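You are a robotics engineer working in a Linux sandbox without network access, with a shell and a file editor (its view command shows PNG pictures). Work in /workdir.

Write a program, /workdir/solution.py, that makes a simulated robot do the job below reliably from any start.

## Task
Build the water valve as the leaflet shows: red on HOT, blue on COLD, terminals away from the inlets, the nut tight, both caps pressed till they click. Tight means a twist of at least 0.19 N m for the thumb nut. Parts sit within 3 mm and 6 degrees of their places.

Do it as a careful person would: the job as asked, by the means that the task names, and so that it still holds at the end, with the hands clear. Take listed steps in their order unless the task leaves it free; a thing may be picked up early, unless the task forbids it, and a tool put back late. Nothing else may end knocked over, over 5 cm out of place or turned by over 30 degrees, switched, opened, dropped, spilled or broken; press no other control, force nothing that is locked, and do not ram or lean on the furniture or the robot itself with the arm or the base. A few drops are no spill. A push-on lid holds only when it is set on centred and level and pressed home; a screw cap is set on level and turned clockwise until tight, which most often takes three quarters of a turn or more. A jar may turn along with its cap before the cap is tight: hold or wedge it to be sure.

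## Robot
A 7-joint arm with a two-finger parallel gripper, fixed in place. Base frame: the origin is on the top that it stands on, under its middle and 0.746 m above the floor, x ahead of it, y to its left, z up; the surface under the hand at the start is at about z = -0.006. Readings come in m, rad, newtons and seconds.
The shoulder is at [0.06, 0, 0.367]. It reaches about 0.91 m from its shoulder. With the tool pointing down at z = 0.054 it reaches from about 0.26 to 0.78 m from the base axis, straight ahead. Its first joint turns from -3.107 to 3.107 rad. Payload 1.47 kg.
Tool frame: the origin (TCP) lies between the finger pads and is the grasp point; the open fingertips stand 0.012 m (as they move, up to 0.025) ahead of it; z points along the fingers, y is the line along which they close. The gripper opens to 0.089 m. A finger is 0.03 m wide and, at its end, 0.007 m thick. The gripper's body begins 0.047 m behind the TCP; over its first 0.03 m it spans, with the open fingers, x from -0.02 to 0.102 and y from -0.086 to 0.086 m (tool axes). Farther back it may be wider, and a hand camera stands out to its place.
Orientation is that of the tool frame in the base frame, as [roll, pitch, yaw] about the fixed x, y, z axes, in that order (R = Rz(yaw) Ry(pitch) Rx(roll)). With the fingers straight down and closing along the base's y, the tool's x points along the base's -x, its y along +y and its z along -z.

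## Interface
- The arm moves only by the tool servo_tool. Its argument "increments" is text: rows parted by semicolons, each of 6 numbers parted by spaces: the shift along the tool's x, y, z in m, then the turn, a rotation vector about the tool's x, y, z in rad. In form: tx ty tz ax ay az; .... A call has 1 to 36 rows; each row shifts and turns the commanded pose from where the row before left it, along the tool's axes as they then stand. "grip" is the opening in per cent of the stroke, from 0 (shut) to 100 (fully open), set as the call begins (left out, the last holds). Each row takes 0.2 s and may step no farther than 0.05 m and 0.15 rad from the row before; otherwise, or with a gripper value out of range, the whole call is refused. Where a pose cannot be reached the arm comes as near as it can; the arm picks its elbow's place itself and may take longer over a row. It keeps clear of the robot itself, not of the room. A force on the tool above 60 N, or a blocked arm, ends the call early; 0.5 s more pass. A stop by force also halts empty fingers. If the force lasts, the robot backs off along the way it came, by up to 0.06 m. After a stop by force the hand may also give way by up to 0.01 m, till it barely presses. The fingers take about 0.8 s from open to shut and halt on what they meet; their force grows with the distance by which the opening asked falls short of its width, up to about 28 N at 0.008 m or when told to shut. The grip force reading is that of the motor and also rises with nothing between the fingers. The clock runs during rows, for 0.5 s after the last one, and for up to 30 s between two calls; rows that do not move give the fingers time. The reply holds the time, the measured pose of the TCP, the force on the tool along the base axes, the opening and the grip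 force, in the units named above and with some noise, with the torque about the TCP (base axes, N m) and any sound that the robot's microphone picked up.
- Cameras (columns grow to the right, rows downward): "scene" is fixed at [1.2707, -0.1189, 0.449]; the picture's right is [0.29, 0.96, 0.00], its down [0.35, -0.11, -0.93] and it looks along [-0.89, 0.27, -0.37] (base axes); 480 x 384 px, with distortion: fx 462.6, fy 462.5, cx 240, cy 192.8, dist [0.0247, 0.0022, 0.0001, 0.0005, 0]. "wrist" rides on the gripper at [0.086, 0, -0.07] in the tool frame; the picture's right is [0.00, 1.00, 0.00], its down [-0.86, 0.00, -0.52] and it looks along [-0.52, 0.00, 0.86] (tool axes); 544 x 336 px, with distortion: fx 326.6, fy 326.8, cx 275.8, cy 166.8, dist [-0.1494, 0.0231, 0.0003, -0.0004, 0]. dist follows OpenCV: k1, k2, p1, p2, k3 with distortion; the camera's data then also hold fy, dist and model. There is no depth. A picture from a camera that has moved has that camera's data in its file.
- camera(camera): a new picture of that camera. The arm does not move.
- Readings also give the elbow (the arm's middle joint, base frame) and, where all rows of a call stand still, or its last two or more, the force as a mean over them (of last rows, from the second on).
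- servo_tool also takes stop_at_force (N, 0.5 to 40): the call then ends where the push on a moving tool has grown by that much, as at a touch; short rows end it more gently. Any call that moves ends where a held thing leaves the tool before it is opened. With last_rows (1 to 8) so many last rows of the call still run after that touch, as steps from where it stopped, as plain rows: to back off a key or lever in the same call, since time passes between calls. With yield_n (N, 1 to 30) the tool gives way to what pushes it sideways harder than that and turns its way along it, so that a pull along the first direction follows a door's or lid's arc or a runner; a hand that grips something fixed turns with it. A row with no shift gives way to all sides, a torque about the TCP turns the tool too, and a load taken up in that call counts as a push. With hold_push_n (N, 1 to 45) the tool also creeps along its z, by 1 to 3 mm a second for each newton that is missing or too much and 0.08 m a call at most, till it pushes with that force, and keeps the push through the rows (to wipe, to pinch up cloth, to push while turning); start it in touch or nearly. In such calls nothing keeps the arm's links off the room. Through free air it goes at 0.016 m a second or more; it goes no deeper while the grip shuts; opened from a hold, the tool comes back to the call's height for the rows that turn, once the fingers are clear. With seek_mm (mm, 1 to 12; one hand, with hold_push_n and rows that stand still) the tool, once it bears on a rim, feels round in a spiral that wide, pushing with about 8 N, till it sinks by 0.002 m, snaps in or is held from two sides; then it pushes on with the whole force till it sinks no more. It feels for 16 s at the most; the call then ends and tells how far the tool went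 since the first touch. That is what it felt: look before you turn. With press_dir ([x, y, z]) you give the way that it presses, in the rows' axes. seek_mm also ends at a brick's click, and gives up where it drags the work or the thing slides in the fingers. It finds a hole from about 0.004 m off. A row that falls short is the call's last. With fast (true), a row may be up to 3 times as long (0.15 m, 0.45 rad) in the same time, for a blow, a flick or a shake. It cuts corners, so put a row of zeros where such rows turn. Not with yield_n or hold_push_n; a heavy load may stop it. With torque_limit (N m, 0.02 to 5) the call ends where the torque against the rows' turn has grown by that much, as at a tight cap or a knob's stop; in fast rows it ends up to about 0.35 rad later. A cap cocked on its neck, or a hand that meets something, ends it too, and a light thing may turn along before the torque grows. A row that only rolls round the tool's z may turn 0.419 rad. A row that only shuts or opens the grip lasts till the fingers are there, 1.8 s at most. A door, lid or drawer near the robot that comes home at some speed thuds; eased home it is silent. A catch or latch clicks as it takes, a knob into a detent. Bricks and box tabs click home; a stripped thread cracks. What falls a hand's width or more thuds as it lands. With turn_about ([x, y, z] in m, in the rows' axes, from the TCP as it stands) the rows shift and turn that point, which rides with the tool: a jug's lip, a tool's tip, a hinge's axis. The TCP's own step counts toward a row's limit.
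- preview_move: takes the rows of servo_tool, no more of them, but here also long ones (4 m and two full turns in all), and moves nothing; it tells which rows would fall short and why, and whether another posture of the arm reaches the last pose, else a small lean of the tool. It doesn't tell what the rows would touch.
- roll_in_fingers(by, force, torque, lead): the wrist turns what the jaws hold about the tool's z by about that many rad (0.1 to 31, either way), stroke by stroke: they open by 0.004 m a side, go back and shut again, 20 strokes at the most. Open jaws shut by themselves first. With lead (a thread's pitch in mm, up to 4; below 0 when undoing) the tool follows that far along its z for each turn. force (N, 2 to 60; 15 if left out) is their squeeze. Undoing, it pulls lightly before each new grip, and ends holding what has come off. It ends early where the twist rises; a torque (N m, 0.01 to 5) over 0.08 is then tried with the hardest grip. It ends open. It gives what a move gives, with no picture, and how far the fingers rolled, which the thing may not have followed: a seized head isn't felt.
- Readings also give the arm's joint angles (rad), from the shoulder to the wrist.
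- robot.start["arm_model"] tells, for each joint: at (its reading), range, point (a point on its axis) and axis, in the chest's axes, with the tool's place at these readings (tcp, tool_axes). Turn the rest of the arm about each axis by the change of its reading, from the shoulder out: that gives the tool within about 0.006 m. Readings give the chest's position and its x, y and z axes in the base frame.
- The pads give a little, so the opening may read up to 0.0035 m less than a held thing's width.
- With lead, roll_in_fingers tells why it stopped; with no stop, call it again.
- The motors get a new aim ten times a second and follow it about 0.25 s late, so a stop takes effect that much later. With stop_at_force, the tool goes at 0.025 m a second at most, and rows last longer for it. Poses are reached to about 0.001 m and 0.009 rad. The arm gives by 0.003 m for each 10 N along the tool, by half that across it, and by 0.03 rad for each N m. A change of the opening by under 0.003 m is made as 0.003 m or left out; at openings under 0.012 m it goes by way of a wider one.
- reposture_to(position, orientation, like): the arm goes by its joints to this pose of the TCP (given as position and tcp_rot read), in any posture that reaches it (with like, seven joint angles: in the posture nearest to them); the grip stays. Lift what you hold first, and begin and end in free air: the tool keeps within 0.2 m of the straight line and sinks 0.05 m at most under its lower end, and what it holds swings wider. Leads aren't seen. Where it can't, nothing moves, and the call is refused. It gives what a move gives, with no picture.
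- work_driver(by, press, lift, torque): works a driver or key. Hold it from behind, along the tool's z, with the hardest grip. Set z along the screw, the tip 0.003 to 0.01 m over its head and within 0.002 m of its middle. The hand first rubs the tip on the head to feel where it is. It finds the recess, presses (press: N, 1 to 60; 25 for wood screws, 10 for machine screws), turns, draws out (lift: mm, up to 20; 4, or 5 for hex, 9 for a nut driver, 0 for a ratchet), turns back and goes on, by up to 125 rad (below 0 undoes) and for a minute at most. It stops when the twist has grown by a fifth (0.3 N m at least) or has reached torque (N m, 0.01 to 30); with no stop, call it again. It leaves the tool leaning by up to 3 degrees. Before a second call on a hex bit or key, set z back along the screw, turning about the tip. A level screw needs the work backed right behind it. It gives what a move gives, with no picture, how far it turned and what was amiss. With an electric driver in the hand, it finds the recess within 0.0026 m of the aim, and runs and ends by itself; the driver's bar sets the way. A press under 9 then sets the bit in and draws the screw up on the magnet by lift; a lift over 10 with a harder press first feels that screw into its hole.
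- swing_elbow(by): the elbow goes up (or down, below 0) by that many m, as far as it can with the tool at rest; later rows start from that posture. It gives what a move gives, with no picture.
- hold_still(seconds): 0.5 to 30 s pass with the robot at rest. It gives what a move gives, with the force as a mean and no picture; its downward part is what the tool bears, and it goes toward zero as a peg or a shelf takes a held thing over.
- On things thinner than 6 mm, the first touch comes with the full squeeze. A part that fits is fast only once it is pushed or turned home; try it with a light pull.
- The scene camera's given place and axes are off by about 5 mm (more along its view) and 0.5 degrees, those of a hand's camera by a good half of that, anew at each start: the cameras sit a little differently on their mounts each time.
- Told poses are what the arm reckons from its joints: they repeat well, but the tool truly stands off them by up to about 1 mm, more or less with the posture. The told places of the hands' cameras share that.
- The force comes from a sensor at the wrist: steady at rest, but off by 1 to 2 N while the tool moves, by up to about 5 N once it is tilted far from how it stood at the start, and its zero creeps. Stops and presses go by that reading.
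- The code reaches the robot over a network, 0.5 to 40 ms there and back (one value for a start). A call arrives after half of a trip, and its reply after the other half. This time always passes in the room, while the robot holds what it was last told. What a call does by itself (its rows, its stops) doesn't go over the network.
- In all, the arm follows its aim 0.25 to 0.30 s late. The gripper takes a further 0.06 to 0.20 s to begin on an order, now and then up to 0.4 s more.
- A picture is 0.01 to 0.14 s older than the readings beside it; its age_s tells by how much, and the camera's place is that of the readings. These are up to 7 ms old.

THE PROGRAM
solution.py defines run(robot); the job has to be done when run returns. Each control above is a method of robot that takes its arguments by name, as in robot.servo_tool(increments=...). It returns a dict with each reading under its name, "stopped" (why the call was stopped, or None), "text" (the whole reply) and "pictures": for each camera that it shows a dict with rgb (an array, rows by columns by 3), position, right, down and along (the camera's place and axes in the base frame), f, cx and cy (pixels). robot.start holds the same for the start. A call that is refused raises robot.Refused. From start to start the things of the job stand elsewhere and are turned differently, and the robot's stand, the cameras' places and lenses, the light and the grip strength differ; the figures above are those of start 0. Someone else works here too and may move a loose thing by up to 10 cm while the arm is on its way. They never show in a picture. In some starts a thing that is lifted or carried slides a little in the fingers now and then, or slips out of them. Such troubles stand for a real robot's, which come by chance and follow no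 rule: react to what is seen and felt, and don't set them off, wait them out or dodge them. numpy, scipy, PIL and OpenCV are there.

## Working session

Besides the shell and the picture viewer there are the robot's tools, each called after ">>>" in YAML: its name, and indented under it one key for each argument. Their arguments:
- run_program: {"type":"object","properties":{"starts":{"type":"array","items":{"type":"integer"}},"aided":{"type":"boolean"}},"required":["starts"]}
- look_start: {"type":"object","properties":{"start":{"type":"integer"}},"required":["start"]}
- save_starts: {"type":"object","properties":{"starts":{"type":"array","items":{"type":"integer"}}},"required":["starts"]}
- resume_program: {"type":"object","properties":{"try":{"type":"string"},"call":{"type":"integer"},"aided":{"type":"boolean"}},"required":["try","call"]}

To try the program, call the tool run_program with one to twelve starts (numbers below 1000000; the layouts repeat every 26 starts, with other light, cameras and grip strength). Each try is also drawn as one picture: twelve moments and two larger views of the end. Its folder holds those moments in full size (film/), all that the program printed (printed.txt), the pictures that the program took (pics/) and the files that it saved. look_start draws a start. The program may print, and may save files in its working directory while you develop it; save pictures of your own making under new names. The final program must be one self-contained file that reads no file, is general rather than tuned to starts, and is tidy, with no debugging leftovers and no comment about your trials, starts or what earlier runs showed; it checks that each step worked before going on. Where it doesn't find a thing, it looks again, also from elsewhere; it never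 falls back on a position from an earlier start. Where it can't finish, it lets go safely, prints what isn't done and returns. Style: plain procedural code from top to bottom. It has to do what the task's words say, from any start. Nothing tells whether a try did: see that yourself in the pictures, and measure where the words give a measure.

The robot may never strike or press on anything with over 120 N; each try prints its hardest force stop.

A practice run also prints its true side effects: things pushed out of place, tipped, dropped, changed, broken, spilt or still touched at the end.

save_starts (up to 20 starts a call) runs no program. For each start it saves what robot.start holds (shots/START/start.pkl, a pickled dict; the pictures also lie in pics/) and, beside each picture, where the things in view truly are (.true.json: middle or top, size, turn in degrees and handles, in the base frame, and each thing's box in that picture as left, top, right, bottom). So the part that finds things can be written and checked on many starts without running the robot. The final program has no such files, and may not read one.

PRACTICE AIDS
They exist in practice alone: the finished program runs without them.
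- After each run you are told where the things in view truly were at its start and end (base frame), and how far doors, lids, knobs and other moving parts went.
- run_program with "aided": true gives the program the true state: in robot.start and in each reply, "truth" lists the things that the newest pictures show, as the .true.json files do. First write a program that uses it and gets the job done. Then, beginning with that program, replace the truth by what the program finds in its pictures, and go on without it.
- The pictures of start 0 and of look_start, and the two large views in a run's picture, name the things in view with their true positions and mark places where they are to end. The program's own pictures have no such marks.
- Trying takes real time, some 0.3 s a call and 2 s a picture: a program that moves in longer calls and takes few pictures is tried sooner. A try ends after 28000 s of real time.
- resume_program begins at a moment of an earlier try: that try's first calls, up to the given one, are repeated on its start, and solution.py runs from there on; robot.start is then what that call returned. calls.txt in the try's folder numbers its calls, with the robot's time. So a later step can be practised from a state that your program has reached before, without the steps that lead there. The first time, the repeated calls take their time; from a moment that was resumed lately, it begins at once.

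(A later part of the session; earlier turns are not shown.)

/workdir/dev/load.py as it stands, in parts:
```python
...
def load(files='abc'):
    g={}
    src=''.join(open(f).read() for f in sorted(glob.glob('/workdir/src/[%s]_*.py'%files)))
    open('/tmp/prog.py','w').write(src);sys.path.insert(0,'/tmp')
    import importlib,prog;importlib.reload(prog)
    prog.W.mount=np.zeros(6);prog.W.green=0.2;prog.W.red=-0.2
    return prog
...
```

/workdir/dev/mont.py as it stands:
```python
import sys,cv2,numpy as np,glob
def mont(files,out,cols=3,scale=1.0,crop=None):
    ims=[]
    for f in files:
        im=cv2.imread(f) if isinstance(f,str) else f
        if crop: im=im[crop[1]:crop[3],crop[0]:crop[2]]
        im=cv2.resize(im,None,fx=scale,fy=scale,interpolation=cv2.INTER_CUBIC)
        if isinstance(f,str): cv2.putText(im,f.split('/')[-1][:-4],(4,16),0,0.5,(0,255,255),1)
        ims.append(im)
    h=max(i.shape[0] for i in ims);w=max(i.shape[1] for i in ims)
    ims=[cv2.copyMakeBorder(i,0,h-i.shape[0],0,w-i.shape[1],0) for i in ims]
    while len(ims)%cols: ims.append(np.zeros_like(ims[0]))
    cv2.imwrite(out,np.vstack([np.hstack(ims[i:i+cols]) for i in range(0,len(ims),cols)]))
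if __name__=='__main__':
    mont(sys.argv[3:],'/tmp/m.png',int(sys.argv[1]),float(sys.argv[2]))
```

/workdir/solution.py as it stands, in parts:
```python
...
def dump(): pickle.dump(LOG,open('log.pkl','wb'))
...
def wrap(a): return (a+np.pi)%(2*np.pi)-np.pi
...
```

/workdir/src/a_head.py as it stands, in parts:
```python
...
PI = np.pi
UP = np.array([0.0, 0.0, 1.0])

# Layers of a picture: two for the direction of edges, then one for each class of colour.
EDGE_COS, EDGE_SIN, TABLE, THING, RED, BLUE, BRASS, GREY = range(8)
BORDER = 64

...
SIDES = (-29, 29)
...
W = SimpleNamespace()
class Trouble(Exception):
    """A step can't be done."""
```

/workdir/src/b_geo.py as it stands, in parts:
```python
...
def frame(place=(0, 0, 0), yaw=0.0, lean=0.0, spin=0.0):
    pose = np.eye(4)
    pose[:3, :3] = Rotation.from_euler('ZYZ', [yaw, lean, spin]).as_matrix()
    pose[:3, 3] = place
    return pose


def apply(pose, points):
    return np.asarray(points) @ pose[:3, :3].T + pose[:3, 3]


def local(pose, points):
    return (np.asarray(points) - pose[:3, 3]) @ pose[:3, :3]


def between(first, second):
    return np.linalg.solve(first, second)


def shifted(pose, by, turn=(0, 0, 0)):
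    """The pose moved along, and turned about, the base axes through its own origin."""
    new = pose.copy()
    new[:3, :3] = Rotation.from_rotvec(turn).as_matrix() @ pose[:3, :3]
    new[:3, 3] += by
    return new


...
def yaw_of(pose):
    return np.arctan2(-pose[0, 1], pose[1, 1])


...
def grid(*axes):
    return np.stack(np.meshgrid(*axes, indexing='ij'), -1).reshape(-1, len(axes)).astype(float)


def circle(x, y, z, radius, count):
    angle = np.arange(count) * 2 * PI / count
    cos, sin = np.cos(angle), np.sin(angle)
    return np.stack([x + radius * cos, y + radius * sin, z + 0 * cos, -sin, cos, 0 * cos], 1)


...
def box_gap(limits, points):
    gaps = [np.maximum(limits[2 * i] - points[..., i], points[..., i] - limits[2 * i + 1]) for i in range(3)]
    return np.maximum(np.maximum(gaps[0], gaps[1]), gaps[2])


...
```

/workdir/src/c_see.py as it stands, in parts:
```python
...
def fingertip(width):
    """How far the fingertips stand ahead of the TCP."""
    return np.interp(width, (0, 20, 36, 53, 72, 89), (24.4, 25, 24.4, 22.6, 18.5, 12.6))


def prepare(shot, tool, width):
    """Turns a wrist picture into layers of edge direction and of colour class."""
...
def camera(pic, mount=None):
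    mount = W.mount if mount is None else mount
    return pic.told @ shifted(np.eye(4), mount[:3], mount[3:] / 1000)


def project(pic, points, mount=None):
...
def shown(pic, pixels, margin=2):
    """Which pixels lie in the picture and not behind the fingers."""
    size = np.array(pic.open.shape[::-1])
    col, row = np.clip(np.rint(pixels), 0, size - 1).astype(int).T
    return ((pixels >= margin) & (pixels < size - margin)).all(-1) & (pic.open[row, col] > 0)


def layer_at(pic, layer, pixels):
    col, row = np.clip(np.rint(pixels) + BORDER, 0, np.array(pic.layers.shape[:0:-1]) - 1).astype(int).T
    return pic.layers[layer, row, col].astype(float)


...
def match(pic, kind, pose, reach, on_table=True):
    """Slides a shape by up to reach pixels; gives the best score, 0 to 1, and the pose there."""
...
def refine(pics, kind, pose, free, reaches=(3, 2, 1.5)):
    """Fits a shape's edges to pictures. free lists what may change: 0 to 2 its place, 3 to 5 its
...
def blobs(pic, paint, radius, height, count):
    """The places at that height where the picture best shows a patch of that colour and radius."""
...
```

```bash
cd /workdir/src; cat > d_move.py <<'E'
# ---------------------------------------------------------------- moving

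def hand(place, heading, tilt=0.0):
    """A tool pose. The camera looks toward the heading; a tilt above 0 swings the fingers that way."""
    return frame(place, heading, PI - tilt)


def tilt_of(pose):
    return np.arctan2(-pose[2, 0], -pose[2, 2])


def inward(place):
    """The heading from a place to the shoulder."""
    return np.arctan2(place[1], place[0] - SHOULDER[0]) + PI


def polar(pose):
    """A tool pose as distance, direction to the shoulder, height, turn of the wrist and tilt."""
    place = pose[:3, 3]
    return np.array([np.hypot(*(place - SHOULDER)[:2]), inward(place), place[2],
                     wrap(yaw_of(pose) - inward(place)), tilt_of(pose)])


def from_polar(distance, direction, height, turn=0.0, tilt=0.0):
    place = (SHOULDER[0] - distance * np.cos(direction), -distance * np.sin(direction), height)
    return hand(place, direction + turn, tilt)


def posture(pose):
    """Joint angles, elbow up, for a tool pose, and whether the pose is within reach."""
    wrist = apply(pose, (0, 0, -246.8)) - SHOULDER
    swing = np.arctan2(wrist[1], wrist[0])
    out = np.array([np.cos(swing), np.sin(swing), 0])
    slant = np.arctan2(pose[:3, 2] @ out, -pose[2, 2])
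    ahead, above = wrist @ out - 76 * np.cos(slant), wrist[2] - 76 * np.sin(slant)
    span, upper, fore = np.hypot(ahead, above), 297.7, 351.2
    elbow = np.arccos(np.clip((upper ** 2 + fore ** 2 - span ** 2) / (2 * upper * fore), -1, 1))
    lift = np.arccos(np.clip((upper ** 2 + span ** 2 - fore ** 2) / (2 * upper * span), -1, 1))
    second, fourth = np.arctan2(ahead, above) - lift - 0.1773, PI + 0.3998 - elbow
    roll = -wrap(yaw_of(pose) - swing - PI)
    joints = [swing, second, 0.0, fourth, 0.0, PI - slant - second - fourth, roll]
    return joints, 158 < span < 640 and abs(roll) < 2.85


def hand_points():
    """Points on the outside of the gripper's body, its camera and the wrist, in the tool frame."""
    return np.vstack([grid((-20, 20), (-86, -43, 0, 43, 86), (-77, -47)), grid((60, 102), (-18, 18), (-90, -47)),
                      grid((-15, 15), (-60, 60), (-20,))] + [circle(0, 0, z, 50, 8)[:, :3] for z in (-110, -170, -230, -290)])


def room(points):
    """How far points are from the leaflet and the robot's stand."""
    gaps = box_gap(STAND, points)
    if W.leaflet is not None:
        near = local(W.leaflet, points)
        sheet = 0.454 * near[..., 2] - 0.891 * near[..., 1]
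        gaps = np.minimum(gaps, np.maximum(box_gap((-210, 210, 0, 400, -50, 265), near), sheet))
    return gaps


def note(reply):
    """Keeps the readings of a reply."""
    W.reply, W.width = reply, reply['width'] * 1000
    W.tool = frame(np.multiply(reply['position'], 1000))
    W.tool[:3, :3] = Rotation.from_euler('xyz', reply['tcp_rot']).as_matrix()
    W.aim = W.tool
    return reply


def servo(rows, **options):
    text = '; '.join(' '.join(f'{value:.6f}' for value in row) for row in rows)
    return note(W.robot.servo_tool(increments=text, **options))


def slide(goal, step=35.0, pause=0, opening=None, **options):
    """Moves the tool in a straight line; gives why it stopped early, or None."""
    start = W.aim
    way = goal[:3, 3] - start[:3, 3]
    turn = Rotation.from_matrix(between(start, goal)[:3, :3]).as_rotvec()
    count = int(min(max(np.linalg.norm(way) / step, np.linalg.norm(turn) / 0.12) + 1, 36 - pause))
    rows = [np.append(Rotation.from_rotvec(-turn * i / count).apply(way @ start[:3, :3] / 1000), turn) / count
            for i in range(count)]
    if opening is not None:
        options['grip'] = float(np.clip(opening / 0.89, 0, 100))
    stopped = servo(rows + [np.zeros(6)] * pause, **options)['stopped']
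    if not stopped and np.linalg.norm(W.tool[:3, 3] - goal[:3, 3]) < 15:
        W.aim = goal
    elif stopped and "row's line" in stopped:
        W.aim = shifted(start, way * ((W.tool[:3, 3] - start[:3, 3]) @ way) / max(way @ way, 1e-9))
    return stopped


def set_fingers(opening):
    slide(W.aim, pause=2, opening=opening)


def swing(goal):
    """Moves the arm by its joints."""
    stopped = note(W.robot.reposture_to(
        position=(goal[:3, 3] / 1000).tolist(), like=[float(angle) for angle in posture(goal)[0]],
        orientation=Rotation.from_matrix(goal[:3, :3]).as_euler('xyz').tolist()))['stopped']
    if stopped:
        raise Trouble(stopped)
    W.aim = goal


def drawn_back(pose, height):
    """The pose drawn back along the fingers until it is at least that high over the table."""
    return pose @ frame((0, 0, max(W.table + height - pose[2, 3], 0) / pose[2, 2]))


def overhead(pose):
    """A pose above the given one from which the hand and its load pass over the valve."""
    where = polar(drawn_back(pose, 85))
    where[2] = max(where[2], W.table + CRUISE)
    for _ in range(20):
        if not posture(from_polar(*where[:3], 0, where[4]))[1]:
            where[0] += 5 * np.sign(450 - where[0])
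    return from_polar(*where)


def travel(goal):
    """Takes the hand up and then, round the leaflet, to above the goal."""
    start, end = overhead(W.aim), overhead(goal)
    if start[2, 3] > W.aim[2, 3] + 12:
        if abs(tilt_of(W.aim)) > 0.05:
            slide(drawn_back(W.aim, 85))
        slide(start)
    points = np.vstack([hand_points(), grid((-25, 25), (-50, 50), (50,))])
    needed = min(25, room(apply(start, points)).min() - 3, room(apply(end, points)).min() - 3)
    first, last = polar(start), polar(end)
    half = (first + last) / 2
    routes = [[]] + [[half + (back, aside, 0, 0, 0)] for back in (0, -70, -140) for aside in (0, -0.2, 0.2, -0.4, 0.4)]
    routes += [[np.where(np.arange(5) == 2, W.table + height, ends) for ends in (first, last)] for height in (260, 350)]
    for route in routes:
        stops = [first, *route, last]
        path = [from_polar(*where) for a, b in zip(stops, stops[1:]) for where in np.linspace(a, b, 14)]
        if all(posture(from_polar(*stop))[1] for stop in route) and min(room(apply(pose, points)).min() for pose in path) >= needed:
            break
    for stop in route:
        swing(from_polar(*stop))
    swing(end)


def picture():
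    pic = prepare(W.robot.camera(camera='wrist')['pictures']['wrist'], W.tool, W.width)
    W.pics.append(pic)
    return pic


def picture_from(pose):
    travel(pose)
    slide(pose, pause=1, opening=89)
    return picture()


def view_down(place, height):
    """A tool pose at that height over the table from which the camera looks down at a place."""
    distance = np.hypot(place[0] - SHOULDER[0], place[1])
    eye = np.clip(distance + 30, 330, 640)
    slant = np.arctan2(eye - distance, height + 100)
    pose = from_polar(eye, inward(place), 0, 0, slant - 0.5) @ frame((-86, 0, 70))
    pose[2, 3] = W.table + height
    return pose


E
python3 - <<'E'
s=open('/workdir/src/a_head.py').read()
s=s.replace("""UP = np.array([0.0, 0.0, 1.0])
""","""UP = np.array([0.0, 0.0, 1.0])
SHOULDER = np.array([60.0, 0.0, 367.0])
STAND = (-135, 138, -122, 232, -50, 102)
CRUISE = 175
""")
open('/workdir/src/a_head.py','w').write(s)
E
cat > e_find.py <<'E'
# ---------------------------------------------------------------- finding things

def best_of(results):
    return max(results, key=lambda result: result[0], default=(0, None))


def find_valve():
    """Looks over the table from high up until the valve shows."""
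    found = []
    for direction in (0, 0.45, -0.45, 0.9, -0.9):
        pic = picture_from(from_polar(360, PI + direction, 390, 0, -0.5))
        for place in blobs(pic, THING, 65, W.table + 15, 3)[0]:
            poses = [frame(place - 15 * UP, yaw) @ frame((0, 27, 0)) for yaw in np.arange(60) * PI / 30]
            _, pose = best_of(match(pic, 'valve', pose, 24) for pose in poses)
            pose = refine([pic], 'valve', match(pic, 'valve', pose, 24)[1], (0, 1, 5))
            found.append((match(pic, 'valve', pose, 1)[0], pose))
        score, W.valve = best_of(found)
        print('valve', round(float(score), 2))  #D
        if score > 0.55:
            return
    if score < 0.35:
        raise Trouble('the valve was not found')


def survey(height):
    """Pictures of the table all round the valve."""
    spots = [(-330, -190), (-330, 60), (-110, 60), (-110, -190), (110, -190), (110, 60), (330, 60), (330, -190)]
    return [picture_from(view_down(apply(W.valve, (x, y, 0)), height)) for x, y in spots]


def find_leaflet():
    """Finds the front edge of the leaflet as the border of the table that no picture shows."""
    cells = grid(np.arange(-700, 700, 5), np.arange(-200, 700, 5), (0,))
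    bare, seen = np.zeros(len(cells)), np.zeros(len(cells), bool)
    for pic in W.pics:
        pixels = project(pic, apply(W.valve, cells))
        visible = shown(pic, pixels)
        bare, seen = np.maximum(bare, layer_at(pic, TABLE, pixels) * visible), seen | visible
    bare = ((2 * bare - 1) * seen).reshape(280, 180)
    rim = grid(np.arange(-225, 226, 10), np.arange(-15, 140, 10), (0,))
    offset = box_gap((-210, 210, 0, 400, -99, 99), rim)
    rim, sign = rim[abs(offset) < 20], np.sign(offset[abs(offset) < 20])
    places = grid(np.arange(-300, 301, 5), np.arange(50, 400, 5), (0,))
    found = []
    for yaw in np.arange(-0.7, 0.71, 0.025):
        index = np.rint((places[:, None] + apply(frame(yaw=yaw), rim) + (700, 200, 0)) / 5).astype(int)
        scores = bare[index[..., 0], index[..., 1]] @ sign / len(sign)
        found.append((scores.max(), W.valve @ frame(places[scores.argmax()], yaw)))
    score, W.leaflet = best_of(found)
    print('leaflet', round(float(score), 2), between(W.valve, W.leaflet)[:2, 3].round(), round(yaw_of(between(W.valve, W.leaflet)), 2))  #D


def valve_heading():
    """The heading along the valve's row of cups that suits the wrist better."""
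    return min((yaw_of(W.valve), yaw_of(W.valve) + PI), key=lambda heading: abs(wrap(heading - inward(W.valve[:3, 3]))))


def measure_valve():
    """Finds the valve's pose and the camera's mounting together, from close pictures and one touch."""
    pics = []
    target = apply(W.valve, (0, -25, 35))
    for turn, height in ((-2.7, 180), (-2, 240), (-1.3, 175), (-0.6, 240), (0, 150), (0.6, 240), (1.3, 175), (2, 240), (2.7, 180)):
        pose = hand((*target[:2], W.table + height), inward(target) + turn) @ frame((0.4 * height - 75, 0, 0))
        if posture(pose)[1] and room(apply(pose, hand_points())).min() > 25:
            pics.append(picture_from(pose))
    for pic in pics[:2]:
        W.valve = match(pic, 'valve', W.valve, 20)[1]
    W.valve = refine(pics, 'valve', W.valve, (0, 1, 2, 5, 6, 7), (9, 6, 4))
    W.valve = refine(pics, 'valve', W.valve, (0, 1, 2, 5, 6, 7, 9, 10, 11), (3, 2))
    W.table = W.valve[2, 3]

    rim = hand(apply(W.valve, (SIDES[0], -63.7, 60 + fingertip(0))), valve_heading())
    travel(rim)
    slide(shifted(rim, 20 * UP), opening=0, pause=4)
    if not slide(shifted(rim, -15 * UP), step=1, stop_at_force=3):
        raise Trouble('the valve was not felt where it was seen')
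    rise = W.tool[2, 3] - rim[2, 3]
    W.mount[:3] += rise * pics[0].told[2, :3]
    W.valve = refine(pics, 'valve', shifted(W.valve, rise * UP), (0, 1, 5, 6, 7, 8, 9, 10, 11), (2, 1.5))
    W.table = W.valve[2, 3]
    print('measured', W.valve[:3, 3].round(1), round(yaw_of(W.valve), 3), 'mount', W.mount.round(1), 'rise', round(rise, 1), [round(float(match(pic, 'valve', W.valve, 0)[0]), 2) for pic in pics])  #D


E
cat > z_run.py <<'E'
def run(robot):
    vars(W).update(robot=robot, mount=np.zeros(6), table=-6.0, green=0.2, red=-0.2, pics=[], leaflet=None)
    note(robot.start)
    slide(shifted(W.aim, max(390 - W.aim[2, 3], 0) * UP), opening=89)
    find_valve()
    survey(335)
    find_leaflet()
    measure_valve()
    travel(W.aim)
E
cat > /workdir/dev/tail.py <<'E'


import pickle as _pk, time as _time, traceback as _tb, sys as _sys
_LOG = []
_run = run
class _Spy:
    def __init__(self, robot):
        self._r = robot; self.start = robot.start; self.Refused = robot.Refused; self.n = 0
    def __getattr__(self, name):
        f = getattr(self._r, name)
        def call(**k):
            self.n += 1
            st = []; fr = _sys._getframe(1)
            while fr and fr.f_code.co_name != 'run': st.append('%s:%d' % (fr.f_code.co_name, fr.f_lineno)); fr = fr.f_back
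            try: r = f(**k)
            except Exception as e:
                _LOG.append((self.n, name, k, {'refused': str(e)}, st, None)); raise
            q = {a: b for a, b in r.items() if a != 'pictures'}
            if name == 'camera': q['shot'] = {a: b for a, b in r['pictures'][k['camera']].items() if a != 'rgb'}
            _LOG.append((self.n, name, k, q, st, _state() if name == 'camera' else None))
            return r
        return call
def _state():
    import copy
    return copy.deepcopy({a: b for a, b in vars(W).items() if a not in ('robot', 'pics', 'reply')})
_out = open('dev.txt', 'w')
def dprint(*a):
    print('#%d' % W.robot.n, *a, file=_out, flush=True)
def run(robot):
    np.set_printoptions(suppress=True, linewidth=200, precision=2)
    t = _time.time(); c = _time.process_time()
    try: _run(_Spy(robot))
    except Exception: print(_tb.format_exc()[-700:])
    _pk.dump((_LOG, _state()), open('log.pkl', 'wb'))
    print('real %d cpu %d' % (_time.time() - t, _time.process_time() - c))
E
cat > /workdir/dev/build.py <<'E'
import sys,glob,re
src=''.join(open(f).read() for f in sorted(glob.glob('/workdir/src/[a-z]_*.py')))
if 'final' in sys.argv:
    src=''.join(l for l in src.splitlines(True) if not l.rstrip().endswith('#D'))
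else:
    src=''.join((l.replace('print(','dprint(',1) if l.rstrip().endswith('#D') else l) for l in src.splitlines(True))
    for f in sys.argv[1:]: src+='\n'+open(f).read()
    src+=open('/workdir/dev/tail.py').read()
compile(src,'s','exec');open('/workdir/solution.py','w').write(src);print(len(src.splitlines()),'lines')
E
cd /workdir/dev; python3 build.py
```

```text
663 lines
```

>>> run_program:
  starts: [6,18]
  aided: true

```text
start 6: the program ran to its end; ended at 16 s after 14 calls; force stops 0; side effects: none; picture: runs/010_start6/film.png
truly, at the start (base frame, m): valve diaphragm middle [0.361, 0.129, 0.005], turned 13.0 degrees; valve plunger middle [0.293, -0.019, 0.012], turned -113.0 degrees; guide tube middle [0.255, -0.043, 0.024], turned 108.0 degrees; red solenoid middle [0.545, -0.12, 0.009], turned -65.0 degrees; inlet screen middle [0.478, -0.038, 0.008], turned -35.0 degrees; valve diaphragm middle [0.321, -0.187, 0.005], turned 162.0 degrees; valve plunger middle [0.333, 0.194, 0.012], turned 91.0 degrees; guide tube middle [0.402, -0.253, 0.024], turned -81.0 degrees; blue solenoid middle [0.482, -0.435, 0.009], turned 168.0 degrees; inlet screen middle [0.249, 0.113, 0.008], turned 70.0 degrees; yoke plate middle [0.617, -0.223, 0.01], turned -73.0 degrees; red dust cap middle [0.68, -0.194, 0.009], turned 139.0 degrees; blue dust cap middle [0.596, -0.3, 0.009], turned 39.0 degrees; thumb nut middle [0.474, -0.269, 0.005], turned -116.0 degrees; leaflet middle [0.582, 0.079, 0.129], turned -54.0 degrees; plunger holder middle [0.348, 0.055, 0.003], turned -51.0 degrees
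truly, at the end (base frame, m): valve diaphragm middle [0.361, 0.129, 0.005], turned 13.0 degrees; valve plunger middle [0.293, -0.019, 0.012], turned -113.0 degrees; guide tube middle [0.255, -0.043, 0.024], turned 108.0 degrees; red solenoid middle [0.545, -0.12, 0.009], turned -65.0 degrees; inlet screen middle [0.478, -0.038, 0.008], turned -35.0 degrees; valve diaphragm middle [0.321, -0.187, 0.005], turned 162.0 degrees; valve plunger middle [0.333, 0.194, 0.012], turned 91.0 degrees; guide tube middle [0.402, -0.253, 0.024], turned -81.0 degrees; blue solenoid middle [0.482, -0.435, 0.009], turned 168.0 degrees; inlet screen middle [0.249, 0.113, 0.008], turned 70.0 degrees; yoke plate middle [0.617, -0.223, 0.01], turned -73.0 degrees; red dust cap middle [0.68, -0.194, 0.009], turned 139.0 degrees; blue dust cap middle [0.596, -0.3, 0.009], turned 39.0 degrees; thumb nut middle [0.474, -0.269, 0.005], turned -116.0 degrees; leaflet middle [0.582, 0.079, 0.129], turned -54.0 degrees; plunger holder middle [0.348, 0.055, 0.003], turned -51.0 degrees
~~~~~~~^
        position=(goal[:3, 3] / 1000).tolist(), like=[float(angle) for angle in posture(goal)[0]],
        ^^^^^^^^^^^^^^^^^^^^^^^^^^^^^^^^^^^^^^^^^^^^^^^^^^^^^^^^^^^^^^^^^^^^^^^^^^^^^^^^^^^^^^^^^^
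        orientation=Rotation.from_matrix(goal[:3, :3]).as_euler('xyz').tolist()))['stopped']
        ^^^^^^^^^^^^^^^^^^^^^^^^^^^^^^^^^^^^^^^^^^^^^^^^^^^^^^^^^^^^^^^^^^^^^^^^
  File "solution.py", line 643, in call
    try: r = f(**k)
             ~^^^^^
           ~~~~~~~~~~~~^^
Refused: it found no way there; nothing moved

real 14 cpu 3

start 18: the program ran to its end; ended at 8 s after 5 calls; force stops 0; side effects: none; picture: runs/010_start18/film.png
truly, at the start (base frame, m): 
truly, at the end (base frame, m): 
~~~~~~~^
        position=(goal[:3, 3] / 1000).tolist(), like=[float(angle) for angle in posture(goal)[0]],
        ^^^^^^^^^^^^^^^^^^^^^^^^^^^^^^^^^^^^^^^^^^^^^^^^^^^^^^^^^^^^^^^^^^^^^^^^^^^^^^^^^^^^^^^^^^
        orientation=Rotation.from_matrix(goal[:3, :3]).as_euler('xyz').tolist()))['stopped']
        ^^^^^^^^^^^^^^^^^^^^^^^^^^^^^^^^^^^^^^^^^^^^^^^^^^^^^^^^^^^^^^^^^^^^^^^^
  File "solution.py", line 643, in call
    try: r = f(**k)
             ~^^^^^
           ~~~~~~~~~~~~^^
Refused: it found no way there; nothing moved

real 8 cpu 2
```

```bash
cd /workdir/dev; cat > calls.py <<'E'
import pickle,sys,numpy as np,glob
np.set_printoptions(suppress=True,linewidth=220,precision=2)
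d=glob.glob('/workdir/runs/'+sys.argv[1])[0];L,st=pickle.load(open(d+'/log.pkl','rb'))
a,b=(int(sys.argv[2]),int(sys.argv[3])) if len(sys.argv)>3 else (len(L)-int(sys.argv[2]),len(L))
for n,name,k,q,stk,_ in L:
    if not a<=n<=b: continue
    o={x:(round(y,1) if isinstance(y,float) else y) for x,y in k.items() if x not in('increments','position','like','orientation','camera')}
    w='<'.join(s.split(':')[0] for s in stk if not s.startswith(('servo','slide','swing','picture:')))[:48]
    if 'refused' in q: print(n,name,w,'REFUSED',q['refused'],np.array(k.get('position',0))*1000,np.array(k.get('like',0)))
    elif name=='camera': print(n,'cam',w)
    else: print(n,name[:5],w,o or '',(np.array(q['position'])*1000).round(1),'w%.1f'%(q['width']*1000),'F',np.array(q['contact_force']).round(0),q.get('heard') or '',(q['stopped'] or '')[:45],np.array(q['joint angles']) if 'q' in sys.argv else '')
E
python3 calls.py 010_start6 0 20 q; python3 calls.py 010_start18 0 20 q; cat ../runs/010*/dev.txt
```

```text
1 servo  {'grip': 100.0} [504.9  36.4 390.2] w88.7 F [0. 0. 0.]   [ 1.7  -0.7  -1.24  1.94 -0.66  1.49 -2.53]
2 repos travel<picture_from<find_valve  [420.5   0.3 389.4] w88.7 F [0. 0. 0.]   [ 0.   -0.8   0.    2.7  -0.    0.74  0.  ]
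3 servo picture_from<find_valve {'grip': 100.0} [420.6   0.4 389.6] w88.7 F [0. 0. 0.]   [ 0.   -0.8   0.    2.7  -0.    0.74  0.  ]
4 cam picture_from<find_valve
5 repos travel<picture_from<survey  [225.1 168.7 328.8] w88.7 F [ 0. -0.  0.]   [ 0.78 -0.74  0.02  2.64  0.01  1.36 -0.01]
6 servo picture_from<survey {'grip': 100.0} [225.6 168.7 328.9] w88.7 F [ 0. -0.  0.]   [ 0.77 -0.74  0.02  2.64  0.01  1.37 -0.01]
7 cam picture_from<survey
8 repos travel<picture_from<survey  [271.7 175.1 328.9] w88.7 F [ 0. -0.  0.]   [ 0.7  -1.09 -0.01  2.93 -0.01  0.93  0.01]
9 servo picture_from<survey {'grip': 100.0} [271.6 175.1 328.8] w88.7 F [ 0.  0. -0.]   [ 0.7  -1.09 -0.01  2.93 -0.02  0.93  0.01]
10 cam picture_from<survey
11 repos travel<picture_from<survey  [387.7   1.3 328.6] w88.7 F [-0.  0.  0.]   [ 0.01 -0.85 -0.    2.87  0.    0.7   0.  ]
12 servo picture_from<survey {'grip': 100.0} [387.8   1.2 329. ] w88.7 F [-0. -0. -0.]   [ 0.01 -0.85  0.    2.87 -0.    0.7   0.  ]
13 cam picture_from<survey
14 reposture_to travel<picture_from<survey REFUSED it found no way there; nothing moved [ 244.33 -188.91  329.  ] [-0.8  -1.02  0.    2.86  0.    1.05 -0.  ]
1 servo  {'grip': 100.0} [450.9 101.9 390.1] w88.8 F [-0.  0.  0.]   [ 1.57 -0.62 -1.03  2.09 -0.53  1.42 -2.42]
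2 repos travel<picture_from<find_valve  [419.9   0.2 389.7] w88.8 F [-0.  0.  0.]   [ 0.01 -0.81 -0.01  2.71 -0.01  0.73  0.01]
3 servo picture_from<find_valve {'grip': 100.0} [420.    0.3 389.9] w88.8 F [-0.  0.  0.]   [ 0.01 -0.81 -0.01  2.71 -0.01  0.73  0.01]
4 cam picture_from<find_valve
5 reposture_to travel<picture_from<survey REFUSED it found no way there; nothing moved [ 155.05 -250.48  329.  ] [-1.21 -1.04  0.    2.88  0.    1.01 -0.  ]
#4 valve 0.67
#4 valve 0.58
```

```bash
cd /workdir/src; python3 - <<'E'
s=open('d_move.py').read()
s=s.replace("eye = np.clip(distance + 30, 330, 640)","eye = np.clip(distance + 30, 430, 640)")
s=s.replace("return joints, 158 < span < 640 and abs(roll) < 2.85","return joints, 158 < span < 640 and abs(roll) < 2.85 and second > -0.75")
open('d_move.py','w').write(s)
s=open('e_find.py').read()
s=s.replace("from_polar(360, PI + direction, 390, 0, -0.5)","from_polar(380, PI + direction, 390, 0, -0.5)")
open('e_find.py','w').write(s)
s=open('../dev/tail.py').read()
s=s.replace("except Exception: print(_tb.format_exc()[-700:])","except Exception as e: print('CRASH', repr(e), [(f.name, f.lineno) for f in _tb.extract_tb(e.__traceback__)])")
open('../dev/tail.py','w').write(s)
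E
cd ../dev; python3 build.py
```

```text
663 lines
```

>>> run_program:
  starts: [18,19,24,25]
  aided: true

```text
start 18: the program ran to its end; ended at 75 s after 61 calls; force stops 0; side effects: none; picture: runs/011_start18/film.png
truly, at the start (base frame, m): 
truly, at the end (base frame, m): 
real 65 cpu 8

start 19: the program ran to its end; ended at 75 s after 64 calls; force stops 0; side effects: none; picture: runs/011_start19/film.png
truly, at the start (base frame, m): 
truly, at the end (base frame, m): 
real 68 cpu 10

start 24: the program ran to its end; ended at 71 s after 61 calls; force stops 0; side effects: none; picture: runs/011_start24/film.png
truly, at the start (base frame, m): 
truly, at the end (base frame, m): 
real 62 cpu 7

start 25: the program ran to its end; ended at 76 s after 61 calls; force stops 0; side effects: none; picture: runs/011_start25/film.png
truly, at the start (base frame, m): 
truly, at the end (base frame, m): 
real 65 cpu 8
```

```bash
cd /workdir/dev; tail -n 9 ../runs/011*/dev.txt; python3 mont.py 4 0.8 ../runs/011_start18/pics/*wrist.png; python3 - <<'E'
import pickle
L,st=pickle.load(open('/workdir/runs/011_start18/log.pkl','rb'))
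print([len(q.get('truth') or []) for n,name,k,q,s,_ in L if name=='camera'])
E
```

```text
==> ../runs/011_start18/dev.txt <==
#4 valve 0.67
#28 leaflet 0.75 [ 65. 180.] 0.2
#59 measured [469.5 -31.6  -2.8] 0.013 mount [ 2.4  4.  -2.4  2.7  1.1  0.5] rise 2.8 [0.53, 0.67, 0.69, 0.73, 0.61, 0.76, 0.69, 0.73, 0.61]

==> ../runs/011_start19/dev.txt <==
#4 valve 0.47
#7 valve 0.64
#31 leaflet 0.81 [ 70. 175.] -0.22
#62 measured [394.2 317.1  -1.7] 0.07 mount [ 0.5  0.6 -1.4 -0.2  3.1 -5.1] rise 1.6 [0.57, 0.67, 0.57, 0.69, 0.56, 0.66, 0.59, 0.58, 0.52]

==> ../runs/011_start24/dev.txt <==
#4 valve 0.65
#28 leaflet 0.75 [ 65. 165.] -0.1
#59 measured [524.1 263.1  -4.7] 0.095 mount [-0.1  1.2 -1.6 -4.4  5.6  1.6] rise 1.9 [0.53, 0.72, 0.6, 0.73, 0.59, 0.72, 0.74, 0.64, 0.5]

==> ../runs/011_start25/dev.txt <==
#4 valve 0.59
#28 leaflet 0.83 [-30. 165.] -0.1
#59 measured [462.4 134.   -7.9] -0.081 mount [ 1.3  0.7  3.4 -5.3  3.4 -8.3] rise -3.9 [0.46, 0.64, 0.56, 0.62, 0.53, 0.61, 0.61, 0.52, 0.43]
[0, 14, 0, 0, 0, 15, 16, 16, 15, 0, 0, 0, 0, 0, 0, 0, 0, 0]
```

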